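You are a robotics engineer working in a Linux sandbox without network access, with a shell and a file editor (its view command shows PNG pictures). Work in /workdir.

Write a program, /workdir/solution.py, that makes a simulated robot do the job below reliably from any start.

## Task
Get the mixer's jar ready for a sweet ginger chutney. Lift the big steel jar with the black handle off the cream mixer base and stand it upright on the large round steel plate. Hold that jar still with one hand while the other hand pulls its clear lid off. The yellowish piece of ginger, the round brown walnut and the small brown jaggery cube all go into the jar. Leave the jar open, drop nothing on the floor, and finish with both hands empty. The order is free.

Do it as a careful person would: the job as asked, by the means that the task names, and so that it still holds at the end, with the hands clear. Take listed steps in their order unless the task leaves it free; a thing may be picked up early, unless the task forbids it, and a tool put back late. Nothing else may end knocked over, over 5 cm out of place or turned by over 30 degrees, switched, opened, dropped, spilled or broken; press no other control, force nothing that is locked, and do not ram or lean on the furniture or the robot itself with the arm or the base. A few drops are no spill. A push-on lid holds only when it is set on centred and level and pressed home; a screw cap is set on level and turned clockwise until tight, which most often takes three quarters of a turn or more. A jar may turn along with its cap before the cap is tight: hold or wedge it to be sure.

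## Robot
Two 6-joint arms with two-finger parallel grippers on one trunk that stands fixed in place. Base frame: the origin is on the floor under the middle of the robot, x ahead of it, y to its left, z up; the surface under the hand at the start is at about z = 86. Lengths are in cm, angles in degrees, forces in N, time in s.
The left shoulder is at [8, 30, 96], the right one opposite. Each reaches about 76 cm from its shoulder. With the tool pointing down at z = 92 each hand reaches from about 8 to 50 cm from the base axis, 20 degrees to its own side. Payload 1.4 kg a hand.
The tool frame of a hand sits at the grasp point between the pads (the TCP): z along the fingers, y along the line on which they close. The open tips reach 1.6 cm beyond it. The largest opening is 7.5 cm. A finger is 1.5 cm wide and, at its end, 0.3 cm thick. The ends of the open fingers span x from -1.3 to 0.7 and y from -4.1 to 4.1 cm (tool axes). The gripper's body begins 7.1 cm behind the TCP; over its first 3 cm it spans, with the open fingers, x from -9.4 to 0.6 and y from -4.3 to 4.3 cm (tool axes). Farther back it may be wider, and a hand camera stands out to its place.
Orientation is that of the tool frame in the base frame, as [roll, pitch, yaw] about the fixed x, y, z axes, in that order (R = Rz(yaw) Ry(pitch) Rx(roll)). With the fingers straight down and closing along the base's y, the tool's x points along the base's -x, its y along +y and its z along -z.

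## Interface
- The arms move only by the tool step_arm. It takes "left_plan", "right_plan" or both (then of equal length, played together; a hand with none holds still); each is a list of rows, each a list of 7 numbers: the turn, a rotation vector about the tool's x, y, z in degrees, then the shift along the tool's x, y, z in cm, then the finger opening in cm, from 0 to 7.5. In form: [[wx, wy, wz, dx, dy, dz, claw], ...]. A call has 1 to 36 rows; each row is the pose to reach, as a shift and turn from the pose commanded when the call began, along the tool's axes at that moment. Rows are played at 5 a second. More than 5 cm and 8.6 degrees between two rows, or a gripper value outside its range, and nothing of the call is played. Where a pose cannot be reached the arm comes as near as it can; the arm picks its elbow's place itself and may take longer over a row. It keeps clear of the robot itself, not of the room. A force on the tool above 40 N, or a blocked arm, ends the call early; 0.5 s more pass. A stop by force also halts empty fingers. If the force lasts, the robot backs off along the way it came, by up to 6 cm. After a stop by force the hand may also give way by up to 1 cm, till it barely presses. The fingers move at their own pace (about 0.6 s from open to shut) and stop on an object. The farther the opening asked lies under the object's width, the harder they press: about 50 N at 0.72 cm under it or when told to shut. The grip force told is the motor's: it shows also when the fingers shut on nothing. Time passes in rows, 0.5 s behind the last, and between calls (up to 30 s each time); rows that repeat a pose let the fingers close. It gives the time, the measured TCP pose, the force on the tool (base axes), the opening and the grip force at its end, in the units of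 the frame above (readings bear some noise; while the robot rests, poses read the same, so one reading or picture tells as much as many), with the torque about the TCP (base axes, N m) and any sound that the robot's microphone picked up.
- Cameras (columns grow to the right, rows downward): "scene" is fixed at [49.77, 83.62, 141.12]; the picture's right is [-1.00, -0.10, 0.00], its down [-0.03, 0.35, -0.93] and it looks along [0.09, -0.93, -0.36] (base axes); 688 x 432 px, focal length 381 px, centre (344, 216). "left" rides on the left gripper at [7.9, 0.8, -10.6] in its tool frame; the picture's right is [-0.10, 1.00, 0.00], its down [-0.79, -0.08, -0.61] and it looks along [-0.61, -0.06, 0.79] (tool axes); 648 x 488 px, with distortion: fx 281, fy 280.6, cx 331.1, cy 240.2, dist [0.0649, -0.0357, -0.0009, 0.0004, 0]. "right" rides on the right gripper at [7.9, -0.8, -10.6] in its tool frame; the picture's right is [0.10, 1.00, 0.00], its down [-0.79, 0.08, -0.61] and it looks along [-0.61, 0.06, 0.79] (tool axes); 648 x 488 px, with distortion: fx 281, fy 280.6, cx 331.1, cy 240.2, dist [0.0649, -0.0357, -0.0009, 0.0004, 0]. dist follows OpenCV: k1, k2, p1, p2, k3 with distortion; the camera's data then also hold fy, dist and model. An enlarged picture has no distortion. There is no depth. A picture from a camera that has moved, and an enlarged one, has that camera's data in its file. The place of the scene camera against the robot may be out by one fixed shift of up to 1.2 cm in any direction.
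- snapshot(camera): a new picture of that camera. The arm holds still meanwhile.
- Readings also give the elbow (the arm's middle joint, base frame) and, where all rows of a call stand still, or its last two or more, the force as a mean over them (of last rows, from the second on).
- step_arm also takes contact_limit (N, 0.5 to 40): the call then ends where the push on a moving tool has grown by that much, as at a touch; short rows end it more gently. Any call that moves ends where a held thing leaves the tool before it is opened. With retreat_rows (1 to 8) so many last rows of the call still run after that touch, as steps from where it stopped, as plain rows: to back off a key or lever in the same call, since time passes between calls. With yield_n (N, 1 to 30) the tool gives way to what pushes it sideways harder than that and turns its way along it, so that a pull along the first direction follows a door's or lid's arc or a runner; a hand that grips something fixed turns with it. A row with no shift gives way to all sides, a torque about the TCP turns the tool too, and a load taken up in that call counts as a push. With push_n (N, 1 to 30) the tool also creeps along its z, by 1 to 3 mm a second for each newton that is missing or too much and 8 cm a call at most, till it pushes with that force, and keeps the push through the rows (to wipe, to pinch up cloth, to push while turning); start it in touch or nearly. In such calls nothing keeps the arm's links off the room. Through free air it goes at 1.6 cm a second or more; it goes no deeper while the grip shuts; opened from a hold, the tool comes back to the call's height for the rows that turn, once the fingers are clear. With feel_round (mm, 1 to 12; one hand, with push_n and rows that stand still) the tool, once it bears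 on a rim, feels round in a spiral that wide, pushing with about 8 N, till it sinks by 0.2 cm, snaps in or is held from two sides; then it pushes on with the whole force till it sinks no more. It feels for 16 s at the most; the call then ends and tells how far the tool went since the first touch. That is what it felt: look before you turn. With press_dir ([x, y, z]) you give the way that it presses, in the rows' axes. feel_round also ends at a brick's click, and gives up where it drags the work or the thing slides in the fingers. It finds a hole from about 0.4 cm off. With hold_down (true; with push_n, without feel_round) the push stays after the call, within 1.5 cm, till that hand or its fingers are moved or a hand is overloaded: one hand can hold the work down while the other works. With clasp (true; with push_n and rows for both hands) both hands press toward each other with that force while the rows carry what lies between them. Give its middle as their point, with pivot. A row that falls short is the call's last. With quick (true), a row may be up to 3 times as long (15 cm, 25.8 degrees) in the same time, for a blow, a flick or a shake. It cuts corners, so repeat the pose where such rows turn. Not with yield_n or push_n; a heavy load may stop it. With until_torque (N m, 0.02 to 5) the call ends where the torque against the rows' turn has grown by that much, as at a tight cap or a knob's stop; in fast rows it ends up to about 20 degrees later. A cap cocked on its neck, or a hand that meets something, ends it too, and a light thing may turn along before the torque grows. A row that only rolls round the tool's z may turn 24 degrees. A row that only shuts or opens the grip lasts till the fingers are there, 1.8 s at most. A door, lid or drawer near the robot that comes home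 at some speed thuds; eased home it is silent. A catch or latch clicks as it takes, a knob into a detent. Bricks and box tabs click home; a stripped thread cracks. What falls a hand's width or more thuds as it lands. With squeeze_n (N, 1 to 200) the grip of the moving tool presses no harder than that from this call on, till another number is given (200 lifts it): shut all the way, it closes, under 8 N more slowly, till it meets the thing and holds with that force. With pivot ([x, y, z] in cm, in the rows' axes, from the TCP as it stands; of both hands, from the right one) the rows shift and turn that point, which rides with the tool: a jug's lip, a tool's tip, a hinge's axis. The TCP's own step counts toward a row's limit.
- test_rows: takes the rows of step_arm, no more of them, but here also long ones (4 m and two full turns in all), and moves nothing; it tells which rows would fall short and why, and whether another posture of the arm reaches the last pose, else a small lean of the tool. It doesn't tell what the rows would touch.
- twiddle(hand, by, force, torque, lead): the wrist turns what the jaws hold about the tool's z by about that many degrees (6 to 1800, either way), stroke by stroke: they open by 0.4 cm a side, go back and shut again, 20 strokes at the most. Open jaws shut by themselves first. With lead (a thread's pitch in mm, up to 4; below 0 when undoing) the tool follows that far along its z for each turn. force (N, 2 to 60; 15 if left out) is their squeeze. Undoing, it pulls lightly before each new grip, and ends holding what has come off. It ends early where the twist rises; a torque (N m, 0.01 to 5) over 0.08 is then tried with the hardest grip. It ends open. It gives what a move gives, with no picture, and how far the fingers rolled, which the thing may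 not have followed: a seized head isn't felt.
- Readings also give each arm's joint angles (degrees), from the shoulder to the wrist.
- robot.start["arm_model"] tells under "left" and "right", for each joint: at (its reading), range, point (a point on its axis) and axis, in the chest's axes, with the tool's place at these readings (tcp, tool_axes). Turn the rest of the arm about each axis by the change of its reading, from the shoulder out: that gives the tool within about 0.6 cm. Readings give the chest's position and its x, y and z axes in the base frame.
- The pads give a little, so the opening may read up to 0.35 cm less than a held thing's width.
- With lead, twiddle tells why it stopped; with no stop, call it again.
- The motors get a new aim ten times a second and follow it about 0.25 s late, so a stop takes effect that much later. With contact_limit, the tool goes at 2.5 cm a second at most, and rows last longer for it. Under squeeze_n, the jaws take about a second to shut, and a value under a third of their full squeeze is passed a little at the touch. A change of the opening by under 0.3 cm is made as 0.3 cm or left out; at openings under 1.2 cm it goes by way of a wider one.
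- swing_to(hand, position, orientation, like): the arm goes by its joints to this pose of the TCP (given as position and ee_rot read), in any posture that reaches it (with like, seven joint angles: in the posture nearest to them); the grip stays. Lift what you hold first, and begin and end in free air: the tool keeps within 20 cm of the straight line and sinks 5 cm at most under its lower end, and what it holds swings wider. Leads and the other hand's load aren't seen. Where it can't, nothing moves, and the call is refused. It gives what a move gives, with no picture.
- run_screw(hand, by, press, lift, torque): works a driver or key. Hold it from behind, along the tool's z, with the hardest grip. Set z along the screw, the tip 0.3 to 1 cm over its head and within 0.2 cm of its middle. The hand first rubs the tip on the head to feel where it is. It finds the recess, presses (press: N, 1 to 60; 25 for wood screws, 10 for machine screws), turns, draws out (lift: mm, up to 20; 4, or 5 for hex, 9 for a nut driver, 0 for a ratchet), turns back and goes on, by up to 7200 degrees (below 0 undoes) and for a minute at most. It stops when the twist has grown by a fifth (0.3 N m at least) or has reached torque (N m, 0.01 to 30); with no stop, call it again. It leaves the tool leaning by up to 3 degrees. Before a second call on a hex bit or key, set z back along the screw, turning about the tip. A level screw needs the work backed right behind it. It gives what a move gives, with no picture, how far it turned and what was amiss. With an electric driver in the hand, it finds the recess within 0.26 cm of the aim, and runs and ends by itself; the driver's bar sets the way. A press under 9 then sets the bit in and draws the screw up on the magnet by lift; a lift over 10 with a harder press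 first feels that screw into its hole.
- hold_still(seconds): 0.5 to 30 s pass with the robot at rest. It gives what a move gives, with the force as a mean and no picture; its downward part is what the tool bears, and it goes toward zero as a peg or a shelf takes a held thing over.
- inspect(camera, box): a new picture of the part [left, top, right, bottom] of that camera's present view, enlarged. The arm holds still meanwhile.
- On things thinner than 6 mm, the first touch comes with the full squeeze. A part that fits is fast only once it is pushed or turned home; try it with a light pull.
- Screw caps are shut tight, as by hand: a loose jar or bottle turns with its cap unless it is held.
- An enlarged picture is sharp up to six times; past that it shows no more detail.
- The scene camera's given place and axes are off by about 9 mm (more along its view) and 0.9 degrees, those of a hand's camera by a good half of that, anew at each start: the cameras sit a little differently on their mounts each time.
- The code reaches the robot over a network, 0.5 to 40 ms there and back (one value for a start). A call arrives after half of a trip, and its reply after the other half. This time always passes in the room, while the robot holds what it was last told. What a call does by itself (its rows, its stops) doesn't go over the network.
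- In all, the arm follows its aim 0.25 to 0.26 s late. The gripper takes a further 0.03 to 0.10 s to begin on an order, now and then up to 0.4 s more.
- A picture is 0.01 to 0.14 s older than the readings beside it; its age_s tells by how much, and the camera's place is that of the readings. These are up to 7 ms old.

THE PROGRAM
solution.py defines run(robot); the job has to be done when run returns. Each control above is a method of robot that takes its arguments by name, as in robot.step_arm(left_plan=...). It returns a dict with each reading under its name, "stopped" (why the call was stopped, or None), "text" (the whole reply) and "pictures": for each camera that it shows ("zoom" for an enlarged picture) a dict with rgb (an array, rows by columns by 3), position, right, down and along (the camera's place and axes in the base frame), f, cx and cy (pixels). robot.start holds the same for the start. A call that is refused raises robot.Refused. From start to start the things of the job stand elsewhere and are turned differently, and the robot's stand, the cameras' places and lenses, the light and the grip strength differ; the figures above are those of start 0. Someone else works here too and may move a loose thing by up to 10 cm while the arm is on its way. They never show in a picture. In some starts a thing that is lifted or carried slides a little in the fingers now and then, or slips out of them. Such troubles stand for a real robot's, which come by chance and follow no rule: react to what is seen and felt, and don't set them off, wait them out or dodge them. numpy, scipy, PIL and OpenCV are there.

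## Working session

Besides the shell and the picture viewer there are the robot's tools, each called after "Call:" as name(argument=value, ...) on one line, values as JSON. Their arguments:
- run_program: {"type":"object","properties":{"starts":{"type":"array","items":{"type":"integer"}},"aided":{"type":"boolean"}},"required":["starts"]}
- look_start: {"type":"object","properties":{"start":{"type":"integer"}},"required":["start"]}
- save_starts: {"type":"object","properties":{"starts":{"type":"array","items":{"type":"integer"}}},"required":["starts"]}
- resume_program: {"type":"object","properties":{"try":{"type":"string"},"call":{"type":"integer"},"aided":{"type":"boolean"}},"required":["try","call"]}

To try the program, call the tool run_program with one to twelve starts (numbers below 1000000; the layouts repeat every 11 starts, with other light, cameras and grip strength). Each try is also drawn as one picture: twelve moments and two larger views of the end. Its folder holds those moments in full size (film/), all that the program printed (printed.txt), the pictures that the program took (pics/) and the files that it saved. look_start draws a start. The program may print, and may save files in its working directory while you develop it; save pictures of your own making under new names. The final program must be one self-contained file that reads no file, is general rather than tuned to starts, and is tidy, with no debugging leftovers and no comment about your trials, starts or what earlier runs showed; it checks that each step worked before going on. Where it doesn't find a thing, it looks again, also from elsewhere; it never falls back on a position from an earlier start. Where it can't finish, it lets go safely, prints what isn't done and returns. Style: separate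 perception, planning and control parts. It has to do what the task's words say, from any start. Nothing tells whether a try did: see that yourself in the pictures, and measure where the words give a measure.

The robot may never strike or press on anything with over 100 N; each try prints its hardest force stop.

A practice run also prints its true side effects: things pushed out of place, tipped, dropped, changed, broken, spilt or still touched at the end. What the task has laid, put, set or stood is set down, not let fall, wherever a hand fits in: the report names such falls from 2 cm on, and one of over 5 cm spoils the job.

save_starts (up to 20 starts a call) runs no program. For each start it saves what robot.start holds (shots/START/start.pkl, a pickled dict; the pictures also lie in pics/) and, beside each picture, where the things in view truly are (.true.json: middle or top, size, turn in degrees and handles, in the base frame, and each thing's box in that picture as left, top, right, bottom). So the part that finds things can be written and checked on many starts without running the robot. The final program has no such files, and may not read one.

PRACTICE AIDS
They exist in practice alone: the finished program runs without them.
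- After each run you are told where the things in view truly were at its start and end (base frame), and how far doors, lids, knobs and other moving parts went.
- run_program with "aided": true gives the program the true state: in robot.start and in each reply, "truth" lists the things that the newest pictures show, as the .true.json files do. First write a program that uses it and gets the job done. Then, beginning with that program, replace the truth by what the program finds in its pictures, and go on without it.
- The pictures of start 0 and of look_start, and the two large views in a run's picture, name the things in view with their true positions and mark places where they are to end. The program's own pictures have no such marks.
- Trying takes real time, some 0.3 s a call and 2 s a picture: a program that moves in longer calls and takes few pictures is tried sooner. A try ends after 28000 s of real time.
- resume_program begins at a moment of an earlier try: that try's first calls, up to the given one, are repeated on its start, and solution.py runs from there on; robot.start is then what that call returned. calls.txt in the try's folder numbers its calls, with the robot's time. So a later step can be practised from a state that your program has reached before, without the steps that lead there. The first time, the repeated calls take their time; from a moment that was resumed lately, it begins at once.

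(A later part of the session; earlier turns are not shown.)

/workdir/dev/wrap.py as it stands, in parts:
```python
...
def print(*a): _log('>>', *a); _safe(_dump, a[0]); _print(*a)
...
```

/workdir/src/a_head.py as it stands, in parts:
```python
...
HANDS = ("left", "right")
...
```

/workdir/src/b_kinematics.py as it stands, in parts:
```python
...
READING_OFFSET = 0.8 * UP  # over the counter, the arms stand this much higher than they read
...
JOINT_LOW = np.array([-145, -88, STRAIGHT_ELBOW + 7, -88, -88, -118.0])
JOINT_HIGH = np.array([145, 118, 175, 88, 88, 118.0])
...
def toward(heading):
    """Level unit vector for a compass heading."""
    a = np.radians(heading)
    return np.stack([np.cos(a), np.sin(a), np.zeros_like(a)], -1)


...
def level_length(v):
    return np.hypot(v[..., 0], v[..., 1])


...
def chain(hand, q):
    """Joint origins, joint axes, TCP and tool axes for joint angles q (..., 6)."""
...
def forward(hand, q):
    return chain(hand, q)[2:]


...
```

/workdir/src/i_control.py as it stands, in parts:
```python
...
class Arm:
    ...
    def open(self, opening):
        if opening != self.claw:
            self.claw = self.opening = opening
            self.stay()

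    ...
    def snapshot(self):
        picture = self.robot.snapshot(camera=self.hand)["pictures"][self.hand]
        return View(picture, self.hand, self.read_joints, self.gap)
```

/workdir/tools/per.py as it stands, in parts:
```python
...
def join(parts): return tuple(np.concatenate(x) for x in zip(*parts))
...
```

View /workdir/v/a.png

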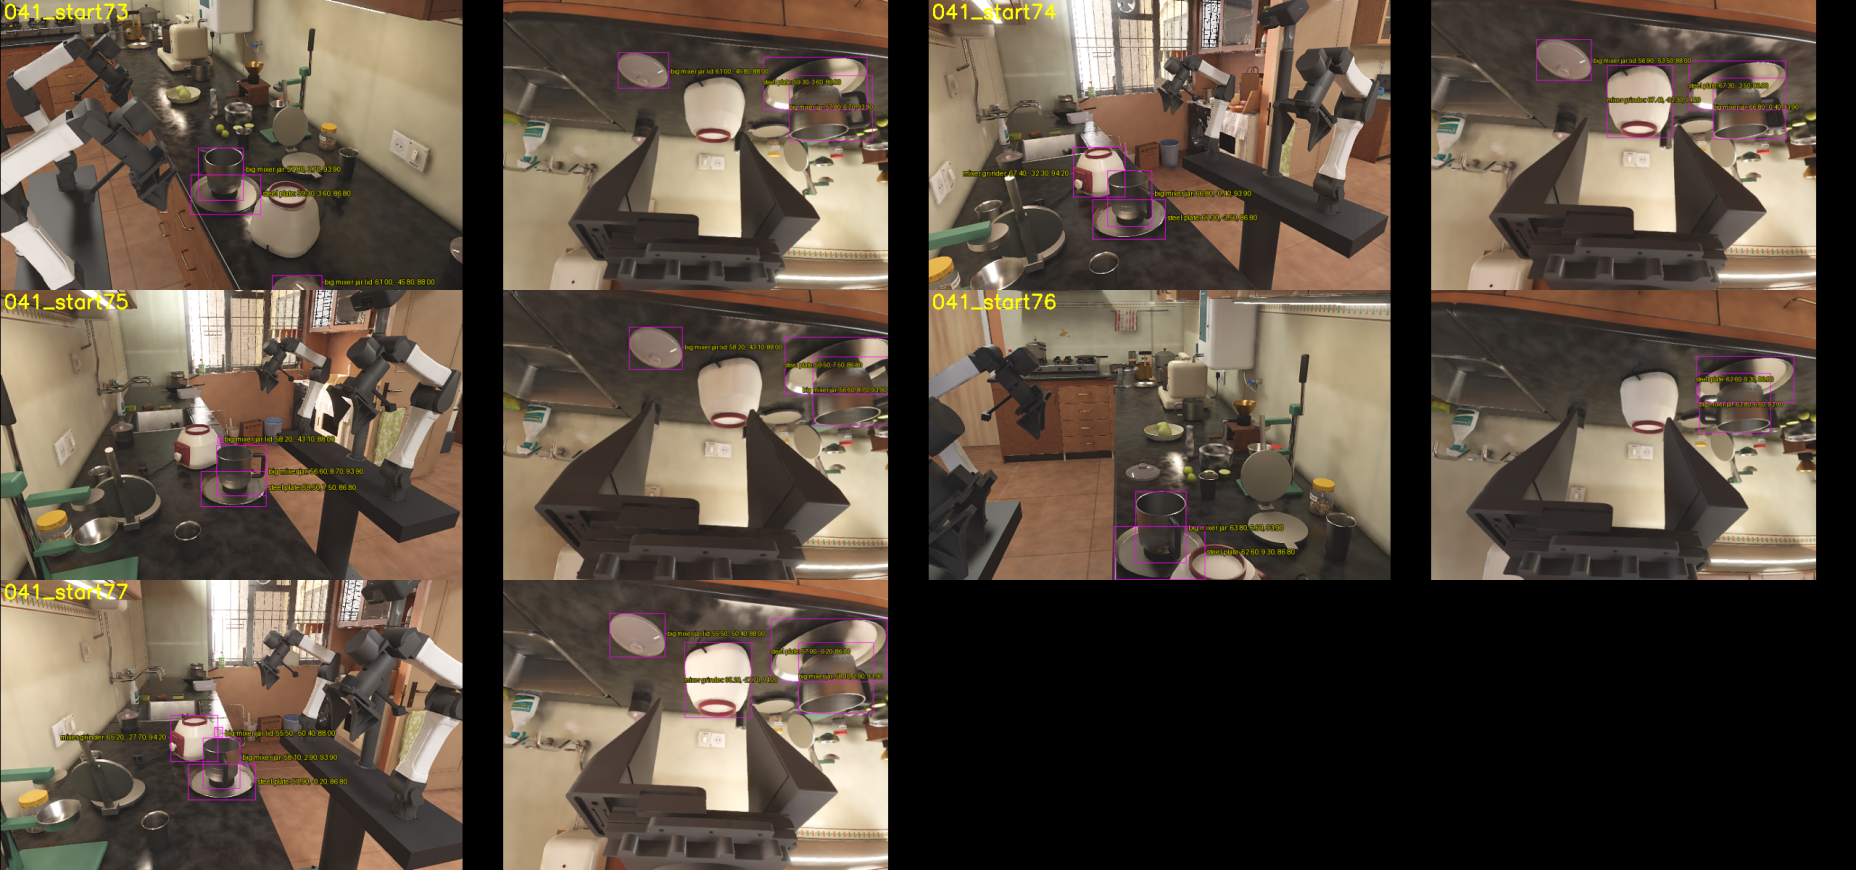

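```bash
cd /workdir; cat > solution.py <<'P'
def run(robot):
    print(robot.start["left_position"], robot.start["left_finger_gap"], robot.start["right_position"])
    for cam in ("left",):
        r = robot.snapshot(camera=cam)
P
python - <<'P'
import glob
for d in sorted(glob.glob('/workdir/runs/04[01]_*')):
    L=[l.split() for l in open(d+'/calls.txt') if l[0].isdigit()]
    s=''.join('S' if 'snapshot' in l[3] else '.' for l in L)
    i=s.rfind('.....S')+5
    print(d[-7:],[(l[0],round(float(l[1])-float(p[1]),1)) for p,l in zip(L[i-8:i],L[i-7:i+1])])
P
```

```text
start67 [('211', 0.0), ('212', 3.6), ('213', 3.2), ('214', 1.6), ('215', 2.9), ('216', 1.8), ('217', 2.4), ('218', 0.0)]
start68 [('200', 3.8), ('201', 1.8), ('202', 3.1), ('203', 1.6), ('204', 3.1), ('205', 1.7), ('206', 2.4), ('207', 0.0)]
start70 [('231', 0.0), ('232', 3.9), ('233', 2.4), ('234', 1.5), ('235', 2.1), ('236', 2.6), ('237', 3.2), ('238', 0.0)]
start71 [('218', 1.6), ('219', 1.5), ('220', 2.5), ('221', 1.5), ('222', 2.6), ('223', 1.7), ('224', 2.9), ('225', 0.0)]
start72 [('250', 0.0), ('251', 5.2), ('252', 3.5), ('253', 1.7), ('254', 3.1), ('255', 1.8), ('256', 4.2), ('257', 0.0)]
start73 [('200', 3.4), ('201', 1.9), ('202', 2.7), ('203', 1.5), ('204', 2.7), ('205', 1.7), ('206', 2.4), ('207', 0.0)]
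start74 [('208', 0.0), ('209', 3.4), ('210', 2.6), ('211', 1.5), ('212', 2.6), ('213', 1.7), ('214', 2.8), ('215', 0.0)]
start75 [('210', 3.6), ('211', 1.8), ('212', 2.8), ('213', 1.5), ('214', 2.7), ('215', 2.2), ('216', 2.4), ('217', 0.0)]
start76 [('279', 1.6), ('280', 1.5), ('281', 3.0), ('282', 1.7), ('283', 2.9), ('284', 1.8), ('285', 2.6), ('286', 0.0)]
start77 [('232', 0.0), ('233', 3.5), ('234', 3.0), ('235', 1.6), ('236', 2.7), ('237', 1.8), ('238', 2.4), ('239', 0.1)]
```

Call:
resume_program(try="041_start73", call=204, aided=true)

```text
start 73: the program ran to its end; ended at 468 s after 1 calls; force stops 0; side effects: none; picture: runs/042_start73/film.png
truly, at the start (base frame, cm): big mixer jar middle [67.7, -20.9, 108.5], turned 122.0 degrees; steel plate middle [59.3, 3.6, 86.8], turned -178.0 degrees; ginger middle [62.8, 36.6, 87.1], turned 121.0 degrees; walnut middle [55.4, 25.0, 87.5], turned -11.0 degrees; jaggery cube middle [62.4, 29.6, 87.1], turned 147.0 degrees; mixer grinder middle [69.2, -23.0, 94.2], turned 122.0 degrees; spice top drawer middle [65.0, -36.7, 66.4], slid to 0.0 (shut 0.0, open 40.0); plate top drawer middle [62.7, 19.2, 63.1], slid to 0.0 (shut 0.0, open 40.0); lime middle [74.6, 45.6, 87.8], turned -55.0 degrees; mixer grinder cord middle [77.8, -23.0, 86.9]; steel tumbler middle [78.5, 33.2, 90.3], turned -178.0 degrees; lime middle [74.0, 51.1, 88.0], turned -43.0 degrees; big mixer jar lid middle [69.0, -23.1, 118.0], turned 122.0 degrees
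truly, at the end (base frame, cm): big mixer jar middle [57.8, 6.7, 93.9], turned 123.0 degrees; steel plate middle [59.3, 3.6, 86.8], turned -178.0 degrees; mixer grinder middle [69.2, -23.0, 94.2], turned 122.0 degrees; steel tumbler middle [78.5, 33.2, 90.3], turned -178.0 degrees; mixer grinder cord middle [77.8, -23.0, 86.9]; puri press lid middle [94.3, 22.2, 100.7], turned to 105.0 degrees (shut 0.0, open 105.0); puri press middle [94.6, 9.5, 87.8], turned -88.0 degrees; plate top drawer middle [62.7, 19.2, 63.1], slid to 0.0 (shut 0.0, open 40.0); big mixer jar lid middle [61.0, -45.8, 88.0], turned 43.0 degrees
truly, parts that move: spice top drawer slides from 0 (shut) to 400 (open) mm: 0 at the start, 0 to 0 on the way, 0 at the end; plate top drawer slides from 0 (shut) to 400 (open) mm: 0 at the start, 0 to 0 on the way, 0 at the end; puri press lid turns from 0 (shut) to 105 (open) degrees: 105 at the start, 105 to 105 on the way, 105 at the end; spice third drawer slides from 0 (shut) to 400 (open) mm: 0 at the start, 0 to 0 on the way, 0 at the end; lime press plunger slides from 0 (shut) to 78 (open) mm: -0 at the start, -0 to -0 on the way, -0 at the end; cutlery top drawer slides from 0 (shut) to 400 (open) mm: 0 at the start, 0 to 0 on the way, 0 at the end
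[57.08, 4.99, 105.17] 4.26 [30.66, -30.01, 115.78]
```

```bash
cd /workdir; ls runs/042_start73/pics; cat runs/042_start73/pics/*left.json | head -c 500; sed -n 1,204p src/i_control.py
```

```text
243_left.json
243_left.png
{"position": [45.36, 11.01, 106.81], "right": [0.4551, 0.8904, -0.0093], "down": [0.1058, -0.0437, 0.9935], "along": [0.8841, -0.4531, -0.1141], "f": 281.0, "cx": 331.1, "cy": 240.2, "fy": 280.6, "dist": [0.0649, -0.0357, -0.0009, 0.0004, 0], "model": "radial", "age_s": 0.109}
# ======================================================================================
# Control
# ======================================================================================

FRICTION = np.array([0.25, 0.4, 0.3, 0.37, 0.35, 0.3])  # how far each joint trails its command
ELBOW_READING = 3  # its place among the seven joint angles that the robot reports
BRISK, STEADY, GENTLE = 3.5, 2.2, 1.1  # cm per row
HARD_SQUEEZE, LIGHT_SQUEEZE, LOOSE_SQUEEZE = 200, 15, 4


def eased(hand, path, pace):
    """Joint angles, one set for each row, that run through a path with a soft start and end."""
    tcp, tool = forward(hand, path)
    turns = np.degrees(Rotation.from_matrix(np.swapaxes(tool[:-1], 1, 2) @ tool[1:]).magnitude())
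    efforts = np.max([np.linalg.norm(np.diff(tcp, axis=0), axis=1), turns / 1.8,
                      abs(np.diff(path, axis=0)).max(1) / 3], axis=0)
    travel = np.r_[0, np.cumsum(efforts + 1e-6)]
    rows = np.arange(1, np.ceil(travel[-1] / pace) + 4)
    speeds = np.r_[np.minimum(4, np.minimum(rows, rows[::-1])), 0]
    stations = travel[-1] * np.cumsum(speeds) / speeds.sum()
    return np.column_stack([np.interp(stations, travel, angles) for angles in path.T])


class Arm:
    """Steers one soft arm by true joint angles, allowing for its offsets, load and friction."""

    def __init__(self, robot, hand, calibration, readings):
        self.robot, self.hand, self.calibration = robot, hand, calibration
        self.readings, self.partner = readings, None  # both arms share their readings
        self.claw = self.opening = WIDE_OPEN
        self.lift, self.lift_point = 0.0, np.zeros(3)  # upward force, and where in the tool frame
        self.way_out = None  # from a grip back into free air, in the tool frame
        self.load = None
        self._start_afresh()
        self._adrift = False

    def _start_afresh(self):
        """Tell from the readings alone what the robot has been commanded."""
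        self._command = self.read_joints + self._torque(self.read_joints, self.lift) / STIFFNESS
        self._commanded_pose = forward(self.hand, self._command) if self.lift else self._read_pose
        self._trim, self._adrift = np.zeros(6), True
        self.relax()

    def regain_bearings(self):
        """After a move that ended early, command a whole pose, as rows only count from the last."""
        if self._adrift:
            tcp, tool = forward(self.hand, self._command.clip(JOINT_LOW, JOINT_HIGH))
            posture = list(self.readings[f"{self.hand}_joint angles"])
            posture[ELBOW_READING] = max(posture[ELBOW_READING], 3 * STRAIGHT_ELBOW)
            angles = Rotation.from_matrix(tool).as_euler("xyz", degrees=True)
            self._call(self.robot.swing_to, hand=self.hand, like=posture,
                       position=(tcp - READING_OFFSET).tolist(), orientation=angles.tolist())
            self._commanded_pose, self._adrift = (tcp, tool), False

    def _call(self, control, **arguments):
        try:
            self.readings.update(control(**arguments))
        except self.robot.Refused as refusal:
            self.relax()
            raise Setback(f"a move of the {self.hand} arm was refused: {refusal}") from refusal

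    @property
    def _read_pose(self):
        position, angles = (self.readings[f"{self.hand}_{key}"] for key in ("position", "ee_rot"))
        tool = Rotation.from_euler("xyz", angles, degrees=True).as_matrix()
        return position + READING_OFFSET, tool

    @property
    def read_joints(self):
        return inverse(self.hand, *self._read_pose, None)

    @property
    def joints(self):
        q = self.read_joints
        return q + self.calibration.joint_error(self.hand, q, -self._torque(q, self.lift) / 100)

    @property
    def pose(self):
        return forward(self.hand, self.joints)

    @property
    def gap(self):
        return self.readings[f"{self.hand}_finger_gap"]

    @property
    def carrying(self):
        return self.load is not None and self.gap > 0.5

    @property
    def balls(self):
        return posed_arm(self.hand, self.joints, self.gap)

    def _torque(self, q, lift):
        tcp, tool = forward(self.hand, q)
        return lever_arms(self.hand, q, tcp + tool @ self.lift_point)[..., 2] * lift

    def follow(self, path, pace=BRISK, lift=None, **options):
        """Go along a joint path, while the upward force changes evenly to lift."""
        lifts = np.linspace(self.lift, self.lift if lift is None else lift, len(path) + 1)[1:]
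        torque, directions = self._torque(path, lifts[:, None]), []
        for change in np.diff(np.vstack([self.aim, path]), axis=0):
            self._direction = np.clip(self._direction + change / 0.1, -1, 1)
            directions.append(self._direction)
        commands = (path - self.calibration.joint_error(self.hand, path, -torque / 100)
                    + torque / STIFFNESS + FRICTION * directions + self._trim)
        commands = np.vstack([self._command, commands.clip(JOINT_LOW, JOINT_HIGH)])
        commands = eased(self.hand, commands, pace)
        self.aim, self.lift = path[-1], lifts[-1]
        for first in range(0, len(commands), 36):
            self._play(commands[first:first + 36], options)

    def _play(self, commands, options):
        tcp, tool = forward(self.hand, commands)
        origin, axes = self._commanded_pose
        rows = np.column_stack([Rotation.from_matrix(axes.T @ tool).as_rotvec(degrees=True),
                                (tcp - origin) @ axes, np.full(len(tcp), self.claw)])
        self._call(self.robot.step_arm, **{f"{self.hand}_plan": rows.tolist()}, **options)
        self._command, self._commanded_pose = commands[-1], (tcp[-1], tool[-1])
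        if self.readings["stopped"]:
            for arm in (self, self.partner):  # a stop ends the push of both arms
                arm.lift = max(arm.lift, 0.0) if arm.carrying else 0.0
                arm._start_afresh()
            raise Setback(f"the {self.hand} arm was stopped: {self.readings['stopped']}")
        if "out of reach" in self.readings["text"]:
            self._start_afresh()
            if self.readings[f"{self.hand}_joint angles"][ELBOW_READING] < STRAIGHT_ELBOW:
                self.regain_bearings()
            raise Setback(f"the {self.hand} arm fell short")

    def stay(self, **options):
        self.follow(np.tile(self.aim, (4, 1)), STEADY, **options)

    @property
    def miss(self):
        return np.linalg.norm(forward(self.hand, self.aim)[0] - self.pose[0])

    def settle(self, tolerance=0.3):
        """Trim the command for what friction doesn't explain, until the tool stands as aimed."""
        for _ in range(3):
            if self.miss < tolerance:
                break
            error = self.aim - self.joints
            lag = FRICTION * self._direction + error
            self._trim += (lag - lag.clip(-FRICTION, FRICTION)) * min(1, 2 / self.miss)
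            self._direction = (lag / FRICTION).clip(-1, 1) + 2 * np.sign(error) * (abs(error) > 0.1)
            self.stay()

    def relax(self):
        """Aim where the tool stands, so that it no longer strains against what it holds."""
        self.aim, self._direction = self.joints, np.zeros(6)

    def slide(self, shift, pace=GENTLE):
        """Shift the tool in a straight line, as far as the arm reaches."""
        tcp, tool = forward(self.hand, self.aim)
        line = tcp + np.linspace(0, 1, 12)[:, None] * shift
        self.follow(inverse(self.hand, line, tool, None).clip(JOINT_LOW, JOINT_HIGH), pace)

    def open(self, opening):
        if opening != self.claw:
            self.claw = self.opening = opening
            self.stay()

    def close_in(self, move, tolerance=2.2):
        """Follow a move's approach from its standoff, and note the way back."""
        tcp, tool = move.pose
        self.way_out = (forward(self.hand, move.approach[0])[0] - tcp) @ tool
        self.follow(move.approach, GENTLE)
        self.check_arrival(tolerance)

    def check_arrival(self, tolerance):
        if self.miss > tolerance:
            self.relax()
            raise Setback(f"something is in the way of the {self.hand} hand")

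    def grip(self, what, widths, squeeze=HARD_SQUEEZE):
        self.claw = 0.0
        self.stay(squeeze_n=squeeze)
        self.check_grip(what, widths)

    def check_grip(self, what, widths):
        if not widths[0] < self.gap < widths[1]:
            raise Setback(f"the {self.hand} hand doesn't hold the {what}")

    def loosen(self, press):
        """Ease the grip on a thing that rests on something, so that it settles flat."""
        with contextlib.suppress(Setback):  # it may leave the fingers now
            self.stay(lift=-press, squeeze_n=LOOSE_SQUEEZE)

    def let_go(self):
        """Leave the held thing to what it rests on, open the fingers and back away."""
        self._trim = np.zeros(6)
        if self.lift:
            self.stay(lift=0.0)
        self.relax()
        self.load = None
        self.open(self.opening)
        way_out, self.way_out = self.way_out, None
        if way_out is not None:
            self.slide(self.pose[1] @ way_out)

    def snapshot(self):
        picture = self.robot.snapshot(camera=self.hand)["pictures"][self.hand]
        return View(picture, self.hand, self.read_joints, self.gap)
```

```bash
cd /workdir; sed -n 1,145p src/b_kinematics.py
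```

```text
# ======================================================================================
# Kinematics
# ======================================================================================

READING_OFFSET = 0.8 * UP  # over the counter, the arms stand this much higher than they read
ARM_BASE = {hand: np.array([6.0, 30.0 * OUTWARD[hand], 96.0]) + READING_OFFSET for hand in HANDS}
LINKS = np.array([[2, 0, 0], [0, 0, 26.4], [24.5, 0, 6], [7.4, 0, 0], [0, 0, 0]], float)
WRIST_TO_TCP = np.array([4.4, 0.0, 16.62])
STRAIGHT_ELBOW = 13.8  # the elbow is kept clear of this angle, as it may snap through there
JOINT_LOW = np.array([-145, -88, STRAIGHT_ELBOW + 7, -88, -88, -118.0])
JOINT_HIGH = np.array([145, 118, 175, 88, 88, 118.0])
STIFFNESS = np.radians([8000, 8000, 8000, 1000, 1000, 1000])  # N cm per degree
LEVEL_TOOL = np.array([[0, 0, 1.0], [0, 1, 0], [-1, 0, 0]])


def unit(v):
    return v / np.maximum(np.linalg.norm(v, axis=-1, keepdims=True), 1e-9)


def toward(heading):
    """Level unit vector for a compass heading."""
    a = np.radians(heading)
    return np.stack([np.cos(a), np.sin(a), np.zeros_like(a)], -1)


def bearing(v):
    return np.degrees(np.arctan2(v[..., 1], v[..., 0]))


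def level_length(v):
    return np.hypot(v[..., 0], v[..., 1])


def wrap(angle, period=360):
    return (angle + period / 2) % period - period / 2


def at_height(point, z):
    point = np.array(point, float)
    point[..., 2] = z
    return point


def combinations(*values):
    return [column.ravel().astype(float) for column in np.meshgrid(*values, indexing="ij")]


def nearer_hand(point):
    return min(HANDS, key=lambda hand: level_length(point - ARM_BASE[hand]))


def arm_distance(points):
    """Level distance to the nearer arm's base."""
    return np.min([level_length(points - base) for base in ARM_BASE.values()], axis=0)


def turn(axis, angle):
    """Rotation matrices about the coordinate axis 0, 1 or 2."""
    a = np.radians(angle)
    i, j = (axis + 1) % 3, (axis + 2) % 3
    m = np.zeros(np.shape(a) + (3, 3))
    m[..., axis, axis] = 1
    m[..., i, i] = m[..., j, j] = np.cos(a)
    m[..., j, i], m[..., i, j] = np.sin(a), -np.sin(a)
    return m


def rotate(matrices, vectors):
    return np.einsum("...ij,...j->...i", matrices, vectors)


def tool_axes(heading, pitch, roll=0):
    """Tool pointing along a heading, pitched below the level, camera underneath."""
    return turn(2, heading) @ turn(1, pitch) @ LEVEL_TOOL @ turn(2, roll)


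def pitch_of(tool):
    return -np.degrees(np.arcsin(tool[2, 2]))


def chain(hand, q):
    """Joint origins, joint axes, TCP and tool axes for joint angles q (..., 6)."""
    q = np.asarray(q, float)
    point = np.broadcast_to(ARM_BASE[hand], q.shape[:-1] + (3,))
    frame, origins, axes = np.eye(3), [], []
    for j, (axis, zero) in enumerate(((2, 0), (1, 0), (1, -90), (1, 0), (2, 0))):
        frame = frame @ turn(axis, q[..., j] + zero)
        origins.append(point)
        axes.append(frame[..., axis])
        point = point + frame @ LINKS[j]
    frame = frame @ LEVEL_TOOL @ turn(2, q[..., 5])
    return (np.stack(origins + [point], -2), np.stack(axes + [frame[..., 2]], -2),
            point + frame @ WRIST_TO_TCP, frame)


def forward(hand, q):
    return chain(hand, q)[2:]


def inverse(hand, position, axes, margin=0.0):
    """Joint angles for tool poses: NaN where out of reach or within margin of a joint's end.

    With no margin, the angles that come nearest.
    """
    wrist = position - axes @ WRIST_TO_TCP - ARM_BASE[hand]
    yaw = bearing(wrist)
    local = turn(2, -yaw) @ axes
    swing = np.degrees(np.arcsin(np.clip(local[..., 1, 2], -1, 1)))
    dip = np.arctan2(-local[..., 2, 2], local[..., 0, 2])
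    out = level_length(wrist) - LINKS[0, 0] - LINKS[3, 0] * np.cos(dip)
    rise = wrist[..., 2] + LINKS[3, 0] * np.sin(dip)
    upper, fore = np.linalg.norm(LINKS[1:3], axis=1)
    cosine = (out ** 2 + rise ** 2 - upper ** 2 - fore ** 2) / (2 * upper * fore)
    bend = np.arccos(np.clip(cosine, -1, 1))
    shoulder = np.degrees(np.arctan2(out, rise)
                          - np.arctan2(fore * np.sin(bend), upper + fore * np.cos(bend)))
    elbow = np.degrees(bend + np.arctan2(LINKS[2, 2], LINKS[2, 0]))
    dip = np.degrees(dip)
    rest = np.swapaxes(turn(1, dip) @ turn(2, swing) @ LEVEL_TOOL, -1, -2) @ local
    q = np.stack([yaw, shoulder, elbow, dip - shoulder - elbow + 90, swing,
                  bearing(rest[..., 0])], -1)
    if margin is None:
        return q
    inside = ((q >= JOINT_LOW + margin) & (q <= JOINT_HIGH - margin)).all(-1)
    return np.where((inside & (abs(cosine) <= 1))[..., None], q, np.nan)


def lever_arms(hand, q, point):
    """Travel of a point that rides with the tool, per radian of each joint (..., 6, 3)."""
    origins, axes = chain(hand, q)[:2]
    return np.cross(axes, point[..., None, :] - origins)


def own_torque(hand, q):
    """Rough torque of the arm's own weight on each joint, in N m."""
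    origins, axes, tcp, _ = chain(hand, q)
    ends = np.concatenate([origins[..., 1:, :], tcp[..., None, :]], -2)
    torque = np.zeros(np.shape(q))
    for link, weight, share in ((1, 14, 0.5), (2, 10, 0.5), (3, 8, 0.7), (5, 9, 0.35)):
        middle = origins[..., link, :] * (1 - share) + ends[..., link, :] * share
        lever = np.cross(axes, middle[..., None, :] - origins)[..., 2]
        torque[..., :link + 1] -= weight * lever[..., :link + 1] / 100
    return torque
```

```bash
cd /workdir; cat > dev/probe_tail.py <<'P'

def best(centre):
    rng = np.random.default_rng(0); out = []
    for hand in HANDS:
        def cost(q):
            o, _, tcp, tool = chain(hand, q)
            cam = tcp + tool @ np.array([7.9, 0, -10.6])
            d = np.einsum('nji,nj->ni', tool, centre - cam)
            z = d @ [-.61, 0, .79]; u = d[:, 1] / z; v = d @ [-.79, 0, -.61] / z
            low = np.minimum(tcp[:, 2], (tcp + tool @ np.array([-9.4, 0, -7.1]))[:, 2])
            return (level_length(cam - centre) / (cam[:, 2] - 90).clip(1) * 10 + 50 * (z < 1) + 20 * (abs(u) - .7).clip(0) + 20 * (v + .15).clip(0) + 20 * (-.7 - v).clip(0)
                    + 2 * (108 - low).clip(0) + 2 * (111 - cam[:, 2]).clip(0) + 2 * (110 - o[:, 3:, 2].min(1)).clip(0) + .05 * cam[:, 2])
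        q = rng.uniform(JOINT_LOW + 4, JOINT_HIGH - 4, (60000, 6))
        for s in (12, 8, 5, 3, 2):
            q = q[np.argsort(cost(q))[:40]]
            q = (np.repeat(q, 200, 0) + rng.normal(0, s, (8000, 6))).clip(JOINT_LOW + 4, JOINT_HIGH - 4)
        c = cost(q); out.append((c.min(), hand, q[c.argmin()]))
    return min(out, key=lambda t: t[0])

JARS = {568: (58.9, 11.7, 105), 555: (54.5, 14.3, 171), 639: (70.7, -3.1, 161), 586: (63, .6, 94), 715: (30.2, 46.6, -132),
        546: (57.8, 6.7, 123), 563: (66.8, -.4, 101), 570: (56.6, 8.7, 165), 731: (63.8, 6.6, -72), 657: (58.1, 2.9, 87)}

def run(robot):
    x, y, a = JARS[min(JARS, key=lambda t: abs(t - robot.start['time_s']))]
    centre = np.array([x, y, 91.]) - 2.4 * toward(a)
    c, hand, q = best(centre)
    tcp, tool = forward(hand, q)
    robot.swing_to(hand=hand, position=(tcp - READING_OFFSET).tolist(), orientation=Rotation.from_matrix(tool).as_euler('xyz', degrees=True).tolist())
    r = robot.snapshot(camera=hand)
    print('jar axis', centre.round(1), 'camera', r['pictures'][hand]['position'])
P
cat src/a_head.py src/b_kinematics.py dev/probe_tail.py > solution.py; python - <<'P'
exec(open('/workdir/solution.py').read())
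for t,(x,y,a) in JARS.items():
    ce=np.array([x,y,91.])-2.4*toward(a); c,h,q=best(ce); tcp,tool=forward(h,q); print(t,round(c,1),h,q.round(),(tcp+tool@[7.9,0,-10.6]-ce).round(1))
P
```

```text
568 6.0 left [  -9.   50.   26.   64.   -6. -113.] [ 0.1  0.  27.9]
555 5.9 left [-30.  40.  37.  70.  -2. 107.] [ 0.  -0.  27.2]
639 9.2 right [ 13.  59.  25.  38.   0. 114.] [-8.9 -1.1 25.4]
586 7.2 right [  37.   55.   25.   52.   -7. -114.] [-2.8 -2.5 27.2]
715 5.9 left [ 60.  -2.  93.  63. -11. -83.] [ 0.1  0.  27.3]
546 6.2 left [-37.  50.  28.  61.   6. 114.] [-0.6  0.5 27.7]
563 8.1 right [ 14.  57.  25.  43.   8. 114.] [-6.  -0.8 26.8]
570 6.0 left [ -10.   48.   33.   59.  -10. -114.] [-0.   0.1 28.1]
731 6.7 left [-33.  52.  27.  56.  10. 114.] [-2.3  0.3 27.6]
657 6.4 left [ -18.   53.   25.   59.   -8. -114.] [-1.1  0.5 27.7]
```

Call:
resume_program(try="040_start70", call=276)

```text
start 70: the program ran to its end; ended at 641 s after 2 calls; force stops 0; side effects: none; picture: runs/043_start70/film.png
truly, at the start (base frame, cm): big mixer jar middle [67.4, -30.6, 108.5], turned 113.0 degrees; steel plate middle [75.2, -5.1, 86.8], turned 79.0 degrees; ginger middle [76.1, 17.8, 87.1], turned 85.0 degrees; walnut middle [59.0, 3.2, 87.5], turned 92.0 degrees; jaggery cube middle [66.3, 23.1, 87.1], turned -154.0 degrees; mixer grinder middle [68.6, -32.9, 94.2], turned 113.0 degrees; spice top drawer middle [62.4, -45.8, 66.4], slid to 0.0 (shut 0.0, open 40.0); mixer grinder cord middle [77.1, -34.2, 86.9]; mixer speed knob middle [79.1, -28.4, 91.9], turned to -60.0 degrees (shut -60.0, open 60.0); big mixer jar lid middle [68.4, -33.0, 118.0], turned 113.0 degrees; plate top drawer middle [68.4, 9.8, 63.1], slid to 0.0 (shut 0.0, open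 40.0); lime middle [84.1, 34.1, 87.8], turned -64.0 degrees
truly, at the end (base frame, cm): big mixer jar middle [70.7, -3.1, 93.9], turned 161.0 degrees; steel plate middle [75.2, -5.1, 86.8], turned 79.0 degrees; ginger middle [73.5, -2.1, 90.3], turned 68.0 degrees; walnut middle [69.7, -2.4, 90.6], turned 74.0 degrees; jaggery cube middle [76.3, -4.8, 90.2], turned -107.0 degrees; mixer speed knob middle [79.1, -28.4, 91.9], turned to -60.0 degrees (shut -60.0, open 60.0); mixer grinder middle [68.6, -32.9, 94.2], turned 113.0 degrees; mixer grinder cord middle [77.1, -34.2, 86.9]; puri press middle [98.6, -4.5, 87.8], turned -97.0 degrees; puri press lid middle [100.1, 8.1, 100.7], turned to 105.0 degrees (shut 0.0, open 105.0); mixer grinder plug middle [93.9, -29.8, 88.1], turned 177.0 degrees; steel tumbler middle [86.1, 21.3, 90.3], turned 173.0 degrees; tall steel tumbler middle [108.5, -17.7, 91.5], turned 173.0 degrees
truly, parts that move: spice top drawer slides from 0 (shut) to 400 (open) mm: 0 at the start, 0 to 0 on the way, 0 at the end; mixer speed knob turns from -60 (shut) to 60 (open) degrees: -60 at the start, -60 to -60 on the way, -60 at the end; plate top drawer slides from 0 (shut) to 400 (open) mm: 0 at the start, 0 to 0 on the way, 0 at the end; cutlery top drawer slides from 0 (shut) to 400 (open) mm: 0 at the start, 0 to 0 on the way, 0 at the end; puri press lid turns from 0 (shut) to 105 (open) degrees: 105 at the start, 105 to 105 on the way, 105 at the end; lime press plunger slides from 0 (shut) to 78 (open) mm: -0 at the start, -0 to -0 on the way, -0 at the end
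jar axis [73.  -3.9 91. ] camera [ 63.43  -4.71 115.19]
```

Call:
resume_program(try="040_start67", call=256)

```text
start 67: the program ran to its end; ended at 569 s after 2 calls; force stops 0; side effects: none; picture: runs/044_start67/film.png
truly, at the start (base frame, cm): big mixer jar middle [66.8, -16.5, 108.5], turned 119.0 degrees; steel plate middle [59.4, 8.4, 86.8], turned 179.0 degrees; ginger middle [56.3, 38.7, 87.1], turned 136.0 degrees; walnut middle [58.2, 30.4, 87.5], turned -26.0 degrees; jaggery cube middle [65.3, 25.1, 87.1], turned -128.0 degrees; mixer grinder middle [68.2, -18.6, 94.2], turned 119.0 degrees; spice top drawer middle [63.5, -32.2, 66.4], slid to 0.0 (shut 0.0, open 40.0); plate top drawer middle [63.4, 23.8, 63.1], slid to 0.0 (shut 0.0, open 40.0); mixer grinder cord middle [76.8, -19.0, 86.9]; steel tumbler middle [79.7, 37.1, 90.3], turned 179.0 degrees; lime middle [76.4, 49.7, 87.8], turned -58.0 degrees; big mixer jar lid middle [68.0, -18.7, 118.0], turned 119.0 degrees; mixer speed knob middle [78.1, -13.1, 91.9], turned to -60.0 degrees (shut -60.0, open 60.0); lime middle [76.0, 55.2, 88.0], turned -46.0 degrees
truly, at the end (base frame, cm): big mixer jar middle [58.9, 11.7, 93.9], turned 105.0 degrees; steel plate middle [59.4, 8.4, 86.8], turned 179.0 degrees; ginger middle [60.9, 8.8, 90.3], turned 156.0 degrees; walnut middle [62.8, 6.4, 92.2], turned -38.0 degrees; jaggery cube middle [63.4, 10.4, 90.3], turned -73.0 degrees; steel tumbler middle [79.7, 37.1, 90.3], turned 179.0 degrees; puri press lid middle [95.1, 25.5, 100.7], turned to 105.0 degrees (shut 0.0, open 105.0); puri press middle [94.9, 12.8, 87.8], turned -91.0 degrees; mixer grinder middle [68.2, -18.6, 94.2], turned 119.0 degrees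; lime middle [76.4, 49.7, 87.8], turned -58.0 degrees; big mixer jar lid middle [59.8, -40.3, 88.0], turned 57.0 degrees; mixer grinder cord middle [76.8, -19.0, 86.9]; lime press plunger middle [100.9, 40.9, 110.8], slid to -0.0 (shut 0.0, open 7.8); mixer grinder plug middle [93.1, -12.8, 88.1], turned -177.0 degrees
truly, parts that move: spice top drawer slides from 0 (shut) to 400 (open) mm: 0 at the start, 0 to 0 on the way, 0 at the end; plate top drawer slides from 0 (shut) to 400 (open) mm: 0 at the start, 0 to 0 on the way, 0 at the end; mixer speed knob turns from -60 (shut) to 60 (open) degrees: -60 at the start, -60 to -60 on the way, -60 at the end; puri press lid turns from 0 (shut) to 105 (open) degrees: 105 at the start, 105 to 105 on the way, 105 at the end; lime press plunger slides from 0 (shut) to 78 (open) mm: -0 at the start, -0 to -0 on the way, -0 at the end
jar axis [59.5  9.4 91. ] camera [ 59.     9.3  117.77]
```

Call:
resume_program(try="040_start68", call=245)

```text
start 68: the program ran to its end; ended at 556 s after 2 calls; force stops 0; side effects: none; picture: runs/045_start68/film.png
truly, at the start (base frame, cm): big mixer jar middle [67.2, -10.6, 108.5], turned 125.0 degrees; steel plate middle [57.4, 13.4, 86.8], turned -175.0 degrees; ginger middle [62.5, 50.3, 87.1], turned 170.0 degrees; walnut middle [48.5, 48.3, 87.5], turned -96.0 degrees; jaggery cube middle [47.9, 39.2, 87.1], turned -59.0 degrees; plate top drawer middle [59.9, 29.2, 63.1], slid to 0.0 (shut 0.0, open 40.0); spice top drawer middle [65.5, -26.5, 66.4], slid to 0.0 (shut 0.0, open 40.0); mixer grinder middle [68.8, -12.6, 94.2], turned 125.0 degrees; steel tumbler middle [74.8, 44.0, 90.3], turned -175.0 degrees; lime middle [70.3,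 56.2, 87.8], turned -52.0 degrees; mixer grinder cord middle [77.4, -12.1, 86.9]; lime middle [69.3, 61.6, 88.0], turned -40.0 degrees; big mixer jar lid middle [68.7, -12.7, 118.0], turned 125.0 degrees
truly, at the end (base frame, cm): big mixer jar middle [54.5, 14.3, 93.9], turned 171.0 degrees; steel plate middle [57.4, 13.4, 86.8], turned -175.0 degrees; ginger middle [55.7, 11.7, 90.4], turned 101.0 degrees; walnut middle [60.6, 13.4, 90.5], turned -135.0 degrees; jaggery cube middle [53.3, 14.5, 90.2], turned -116.0 degrees; mixer grinder middle [68.8, -12.6, 94.2], turned 125.0 degrees; mixer speed knob middle [78.2, -6.1, 91.9], turned to -60.0 degrees (shut -60.0, open 60.0); mixer grinder cord middle [77.4, -12.1, 86.9]; big mixer jar lid middle [61.3, -35.1, 88.0], turned 109.0 degrees; mixer grinder plug middle [93.0, -4.4, 88.1], turned -172.0 degrees; puri press middle [92.3, 21.3, 87.8], turned -85.0 degrees
truly, parts that move: plate top drawer slides from 0 (shut) to 400 (open) mm: 0 at the start, 0 to 0 on the way, 0 at the end; spice top drawer slides from 0 (shut) to 400 (open) mm: 0 at the start, 0 to 0 on the way, 0 at the end; mixer speed knob turns from -60 (shut) to 60 (open) degrees: -60 at the start, -60 to -60 on the way, -60 at the end; puri press lid turns from 0 (shut) to 105 (open) degrees: 105 at the start, 105 to 105 on the way, 105 at the end; spice third drawer slides from 0 (shut) to 400 (open) mm: 0 at the start, 0 to 0 on the way, 0 at the end; cutlery top drawer slides from 0 (shut) to 400 (open) mm: 0 at the start, 0 to 0 on the way, 0 at the end; lime press plunger slides from 0 (shut) to 78 (open) mm: -0 at the start, -0 to -0 on the way, -0 at the end
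jar axis [56.9 13.9 91. ] camera [ 57.35  13.42 117.78]
```

Call:
resume_program(try="040_start71", call=263)

```text
start 71: the program ran to its end; ended at 588 s after 2 calls; force stops 0; side effects: none; picture: runs/046_start71/film.png
truly, at the start (base frame, cm): big mixer jar middle [72.2, -26.9, 108.5], turned 124.0 degrees; steel plate middle [62.6, -2.7, 86.8], turned -176.0 degrees; ginger middle [72.7, 16.8, 87.1], turned -17.0 degrees; walnut middle [66.8, 26.2, 87.5], turned -106.0 degrees; jaggery cube middle [59.0, 14.8, 87.1], turned -49.0 degrees; mixer grinder middle [73.8, -28.8, 94.2], turned 124.0 degrees; spice top drawer middle [70.2, -42.7, 66.4], slid to 0.0 (shut 0.0, open 40.0); steel tumbler middle [80.4, 27.7, 90.3], turned -176.0 degrees; plate top drawer middle [65.3, 13.1, 63.1], slid to 0.0 (shut 0.0, open 40.0); mixer grinder cord middle [82.3, -28.5, 86.9]; mixer speed knob middle [83.2, -22.4, 91.9], turned to -60.0 degrees (shut -60.0, open 60.0); big mixer jar lid middle [73.6, -28.9, 118.0], turned 124.0 degrees
truly, at the end (base frame, cm): big mixer jar middle [63.0, 0.5, 93.9], turned 94.0 degrees; steel plate middle [62.6, -2.7, 86.8], turned -176.0 degrees; ginger middle [62.8, -1.8, 90.6], turned -100.0 degrees; walnut middle [66.8, -1.1, 90.6], turned -136.0 degrees; jaggery cube middle [61.6, 1.5, 90.3], turned 78.0 degrees; steel tumbler middle [80.4, 27.7, 90.3], turned -176.0 degrees; mixer speed knob middle [83.2, -22.4, 91.9], turned to -60.0 degrees (shut -60.0, open 60.0); mixer grinder middle [73.8, -28.8, 94.2], turned 124.0 degrees; puri press lid middle [96.7, 17.5, 100.7], turned to 105.0 degrees (shut 0.0, open 105.0); puri press middle [97.6, 4.9, 87.8], turned -86.0 degrees; lime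 middle [75.9, 39.9, 87.8], turned -53.0 degrees; mixer grinder cord middle [82.3, -28.5, 86.9]; plate top drawer middle [65.3, 13.1, 63.1], slid to 0.0 (shut 0.0, open 40.0)
truly, parts that move: spice top drawer slides from 0 (shut) to 400 (open) mm: 0 at the start, 0 to 0 on the way, 0 at the end; plate top drawer slides from 0 (shut) to 400 (open) mm: 0 at the start, 0 to 0 on the way, 0 at the end; mixer speed knob turns from -60 (shut) to 60 (open) degrees: -60 at the start, -60 to -60 on the way, -60 at the end; cutlery top drawer slides from 0 (shut) to 400 (open) mm: 0 at the start, 0 to 0 on the way, 0 at the end; puri press lid turns from 0 (shut) to 105 (open) degrees: 105 at the start, 105 to 105 on the way, 105 at the end; spice third drawer slides from 0 (shut) to 400 (open) mm: 0 at the start, 0 to 0 on the way, 0 at the end; lime press plunger slides from 0 (shut) to 78 (open) mm: -0 at the start, -0 to -0 on the way, -0 at the end
jar axis [63.2 -1.8 91. ] camera [ 60.43  -3.88 118.49]
```

Call:
resume_program(try="040_start72", call=291)

```text
start 72: the program ran to its end; ended at 716 s after 2 calls; force stops 0; side effects: none; picture: runs/047_start72/film.png
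truly, at the start (base frame, cm): big mixer jar middle [56.2, 40.5, 108.5], turned 171.0 degrees; steel plate middle [32.1, 50.3, 86.8], turned -129.0 degrees; ginger middle [9.3, 78.4, 87.1], turned 172.0 degrees; walnut middle [14.2, 53.0, 87.5], turned 172.0 degrees; jaggery cube middle [23.7, 65.2, 87.1], turned 114.0 degrees; mixer grinder middle [58.8, 40.3, 94.2], turned 171.0 degrees; mixer grinder cord middle [64.4, 46.8, 86.9]; mixer speed knob middle [60.6, 51.5, 91.9], turned to -60.0 degrees (shut -60.0, open 60.0); spice top drawer middle [66.4, 28.2, 66.4], slid to 0.0 (shut 0.0, open 40.0); big mixer jar lid middle [58.7, 40.1, 118.0], turned 171.0 degrees; mixer grinder plug middle [69.7, 63.4, 88.1], turned -126.0 degrees
truly, at the end (base frame, cm): big mixer jar middle [30.2, 46.6, 93.9], turned -132.0 degrees; steel plate middle [32.1, 50.3, 86.8], turned -129.0 degrees; ginger middle [32.4, 47.3, 90.5], turned 31.0 degrees; walnut middle [28.4, 47.3, 90.6], turned 132.0 degrees; jaggery cube middle [31.5, 49.9, 90.2], turned 94.0 degrees; mixer speed knob middle [60.6, 51.5, 91.9], turned to -60.0 degrees (shut -60.0, open 60.0); steel tumbler middle [22.4, 84.1, 90.3], turned -129.0 degrees; mixer grinder middle [58.8, 40.3, 94.2], turned 171.0 degrees; puri press lid middle [41.1, 88.8, 100.7], turned to 105.0 degrees (shut 0.0, open 105.0); puri press middle [50.8, 80.8, 87.8], turned -39.0 degrees; mixer grinder cord middle [64.4, 46.8, 86.9]; lime middle [10.5, 89.3, 87.8], turned -6.0 degrees; mixer grinder plug middle [69.7, 63.4, 88.1], turned -126.0 degrees
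truly, parts that move: mixer speed knob turns from -60 (shut) to 60 (open) degrees: -60 at the start, -60 to -60 on the way, -60 at the end; spice top drawer slides from 0 (shut) to 400 (open) mm: 0 at the start, 0 to 0 on the way, 0 at the end; puri press lid turns from 0 (shut) to 105 (open) degrees: 105 at the start, 105 to 105 on the way, 105 at the end; plate top drawer slides from 0 (shut) to 400 (open) mm: 0 at the start, 0 to 0 on the way, 0 at the end; lime press plunger slides from 0 (shut) to 78 (open) mm: -0 at the start, -0 to -0 on the way, -0 at the end
jar axis [31.8 48.4 91. ] camera [ 31.41  47.54 117.32]
```

Call:
resume_program(try="041_start73", call=245)

```text
start 73: the program ran to its end; ended at 548 s after 2 calls; force stops 0; side effects: none; picture: runs/048_start73/film.png
truly, at the start (base frame, cm): big mixer jar middle [67.7, -20.9, 108.5], turned 122.0 degrees; steel plate middle [59.3, 3.6, 86.8], turned -178.0 degrees; ginger middle [62.8, 36.6, 87.1], turned 121.0 degrees; walnut middle [55.4, 25.0, 87.5], turned -11.0 degrees; jaggery cube middle [62.4, 29.6, 87.1], turned 147.0 degrees; mixer grinder middle [69.2, -23.0, 94.2], turned 122.0 degrees; spice top drawer middle [65.0, -36.7, 66.4], slid to 0.0 (shut 0.0, open 40.0); plate top drawer middle [62.7, 19.2, 63.1], slid to 0.0 (shut 0.0, open 40.0); lime middle [74.6, 45.6, 87.8], turned -55.0 degrees; mixer grinder cord middle [77.8, -23.0, 86.9]; steel tumbler middle [78.5, 33.2, 90.3], turned -178.0 degrees; lime middle [74.0, 51.1, 88.0], turned -43.0 degrees; big mixer jar lid middle [69.0, -23.1, 118.0], turned 122.0 degrees
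truly, at the end (base frame, cm): big mixer jar middle [57.8, 6.7, 93.9], turned 123.0 degrees; steel plate middle [59.3, 3.6, 86.8], turned -178.0 degrees; ginger middle [56.2, 4.4, 91.2], turned 2.0 degrees; walnut middle [62.1, 3.2, 90.5], turned -70.0 degrees; jaggery cube middle [57.6, 1.1, 90.2], turned 113.0 degrees; mixer grinder middle [69.2, -23.0, 94.2], turned 122.0 degrees; mixer speed knob middle [78.9, -17.0, 91.9], turned to -60.0 degrees (shut -60.0, open 60.0); mixer grinder cord middle [77.8, -23.0, 86.9]; mixer grinder plug middle [93.8, -16.2, 88.1], turned -175.0 degrees; puri press middle [94.6, 9.5, 87.8], turned -88.0 degrees; big mixer jar lid middle [61.0, -45.8, 88.0], turned 43.0 degrees; puri press lid middle [94.3, 22.2, 100.7], turned to 105.0 degrees (shut 0.0, open 105.0)
truly, parts that move: spice top drawer slides from 0 (shut) to 400 (open) mm: 0 at the start, 0 to 0 on the way, 0 at the end; plate top drawer slides from 0 (shut) to 400 (open) mm: 0 at the start, 0 to 0 on the way, 0 at the end; puri press lid turns from 0 (shut) to 105 (open) degrees: 105 at the start, 105 to 105 on the way, 105 at the end; mixer speed knob turns from -60 (shut) to 60 (open) degrees: -60 at the start, -60 to -60 on the way, -60 at the end
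jar axis [59.1  4.7 91. ] camera [ 58.7    4.44 118.06]
```

Call:
resume_program(try="041_start74", call=253)

```text
start 74: the program ran to its end; ended at 565 s after 2 calls; force stops 0; side effects: none; picture: runs/049_start74/film.png
truly, at the start (base frame, cm): big mixer jar middle [66.2, -30.1, 108.5], turned 113.0 degrees; steel plate middle [67.3, -3.5, 86.8], turned -97.0 degrees; ginger middle [64.4, 18.3, 87.1], turned -21.0 degrees; walnut middle [60.1, 28.8, 87.5], turned -75.0 degrees; jaggery cube middle [54.5, 14.7, 87.1], turned 130.0 degrees; mixer grinder middle [67.4, -32.3, 94.2], turned 113.0 degrees; spice top drawer middle [61.3, -45.3, 66.4], slid to 0.0 (shut 0.0, open 40.0); mixer grinder cord middle [75.9, -33.6, 86.9]; mixer speed knob middle [77.9, -27.8, 91.9], turned to -60.0 degrees (shut -60.0, open 60.0); big mixer jar lid middle [67.2, -32.4, 118.0], turned 113.0 degrees; plate top drawer middle [67.2, 10.4, 63.1], slid to 0.0 (shut 0.0, open 40.0)
truly, at the end (base frame, cm): big mixer jar middle [66.9, 0.2, 93.9], turned 102.0 degrees; steel plate middle [67.3, -3.5, 86.8], turned -97.0 degrees; ginger middle [66.7, -1.2, 90.3], turned -16.0 degrees; walnut middle [64.5, -3.6, 90.5], turned -76.0 degrees; jaggery cube middle [69.2, -4.8, 90.3], turned -165.0 degrees; mixer speed knob middle [77.9, -27.8, 91.9], turned to -60.0 degrees (shut -60.0, open 60.0); mixer grinder middle [67.4, -32.3, 94.2], turned 113.0 degrees; mixer grinder cord middle [75.9, -33.6, 86.9]; puri press middle [97.3, -3.9, 87.8], turned -97.0 degrees; puri press lid middle [98.8, 8.7, 100.7], turned to 105.0 degrees (shut 0.0, open 105.0); mixer grinder plug middle [92.8, -29.2, 88.1], turned 177.0 degrees; steel tumbler middle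 [84.8, 21.9, 90.3], turned 173.0 degrees; tall steel tumbler middle [107.3, -17.1, 91.5], turned 173.0 degrees
truly, parts that move: spice top drawer slides from 0 (shut) to 400 (open) mm: 0 at the start, 0 to 0 on the way, 0 at the end; mixer speed knob turns from -60 (shut) to 60 (open) degrees: -60 at the start, -60 to -60 on the way, -60 at the end; plate top drawer slides from 0 (shut) to 400 (open) mm: 0 at the start, 0 to 0 on the way, 0 at the end; cutlery top drawer slides from 0 (shut) to 400 (open) mm: 0 at the start, 0 to 0 on the way, 0 at the end; puri press lid turns from 0 (shut) to 105 (open) degrees: 105 at the start, 105 to 105 on the way, 105 at the end; spice third drawer slides from 0 (shut) to 400 (open) mm: 0 at the start, 0 to 0 on the way, 0 at the end
jar axis [67.3 -2.8 91. ] camera [ 60.76  -3.54 116.91]
```

Call:
resume_program(try="041_start75", call=255)

```text
start 75: the program ran to its end; ended at 572 s after 2 calls; force stops 0; side effects: none; picture: runs/050_start75/film.png
truly, at the start (base frame, cm): big mixer jar middle [66.6, -18.4, 108.5], turned 119.0 degrees; steel plate middle [59.5, 7.5, 86.8], turned 2.0 degrees; ginger middle [70.3, 35.3, 87.1], turned -151.0 degrees; walnut middle [56.4, 26.0, 87.5], turned -87.0 degrees; jaggery cube middle [63.2, 34.1, 87.1], turned 62.0 degrees; mixer grinder middle [68.0, -20.5, 94.2], turned 119.0 degrees; spice top drawer middle [63.1, -34.0, 66.4], slid to 0.0 (shut 0.0, open 40.0); plate top drawer middle [63.6, 22.0, 63.1], slid to 0.0 (shut 0.0, open 40.0); mixer grinder cord middle [76.5, -20.9, 86.9]; steel tumbler middle [80.0, 35.2, 90.3], turned 179.0 degrees; mixer speed knob middle [78.0, -15.0, 91.9], turned to -60.0 degrees (shut -60.0, open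 60.0); lime middle [76.8, 47.7, 87.8], turned -58.0 degrees; big mixer jar lid middle [67.8, -20.6, 118.0], turned 119.0 degrees; lime middle [76.4, 53.3, 88.0], turned -46.0 degrees
truly, at the end (base frame, cm): big mixer jar middle [56.6, 8.7, 93.9], turned 165.0 degrees; steel plate middle [59.5, 7.5, 86.8], turned 2.0 degrees; ginger middle [58.3, 4.2, 90.5], turned 168.0 degrees; walnut middle [58.8, 8.1, 90.7], turned -110.0 degrees; jaggery cube middle [62.6, 7.0, 90.3], turned 27.0 degrees; steel tumbler middle [80.0, 35.2, 90.3], turned 179.0 degrees; puri press lid middle [95.3, 23.4, 100.7], turned to 105.0 degrees (shut 0.0, open 105.0); mixer speed knob middle [78.0, -15.0, 91.9], turned to -60.0 degrees (shut -60.0, open 60.0); puri press middle [95.0, 10.7, 87.8], turned -91.0 degrees; mixer grinder middle [68.0, -20.5, 94.2], turned 119.0 degrees; mixer grinder cord middle [76.5, -20.9, 86.9]; lime middle [76.8, 47.7, 87.8], turned -58.0 degrees; big mixer jar lid middle [58.2, -43.1, 88.0], turned 100.0 degrees; mixer grinder plug middle [92.9, -14.9, 88.1], turned -178.0 degrees; plate top drawer middle [63.6, 22.0, 63.1], slid to 0.0 (shut 0.0, open 40.0)
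truly, parts that move: spice top drawer slides from 0 (shut) to 400 (open) mm: 0 at the start, 0 to 0 on the way, 0 at the end; plate top drawer slides from 0 (shut) to 400 (open) mm: 0 at the start, 0 to 0 on the way, 0 at the end; mixer speed knob turns from -60 (shut) to 60 (open) degrees: -60 at the start, -60 to -60 on the way, -60 at the end; puri press lid turns from 0 (shut) to 105 (open) degrees: 105 at the start, 105 to 105 on the way, 105 at the end; spice third drawer slides from 0 (shut) to 400 (open) mm: 0 at the start, 0 to 0 on the way, 0 at the end; lime press plunger slides from 0 (shut) to 78 (open) mm: -0 at the start, -0 to -0 on the way, -0 at the end
jar axis [58.9  8.1 91. ] camera [ 58.37   8.06 118.19]
```

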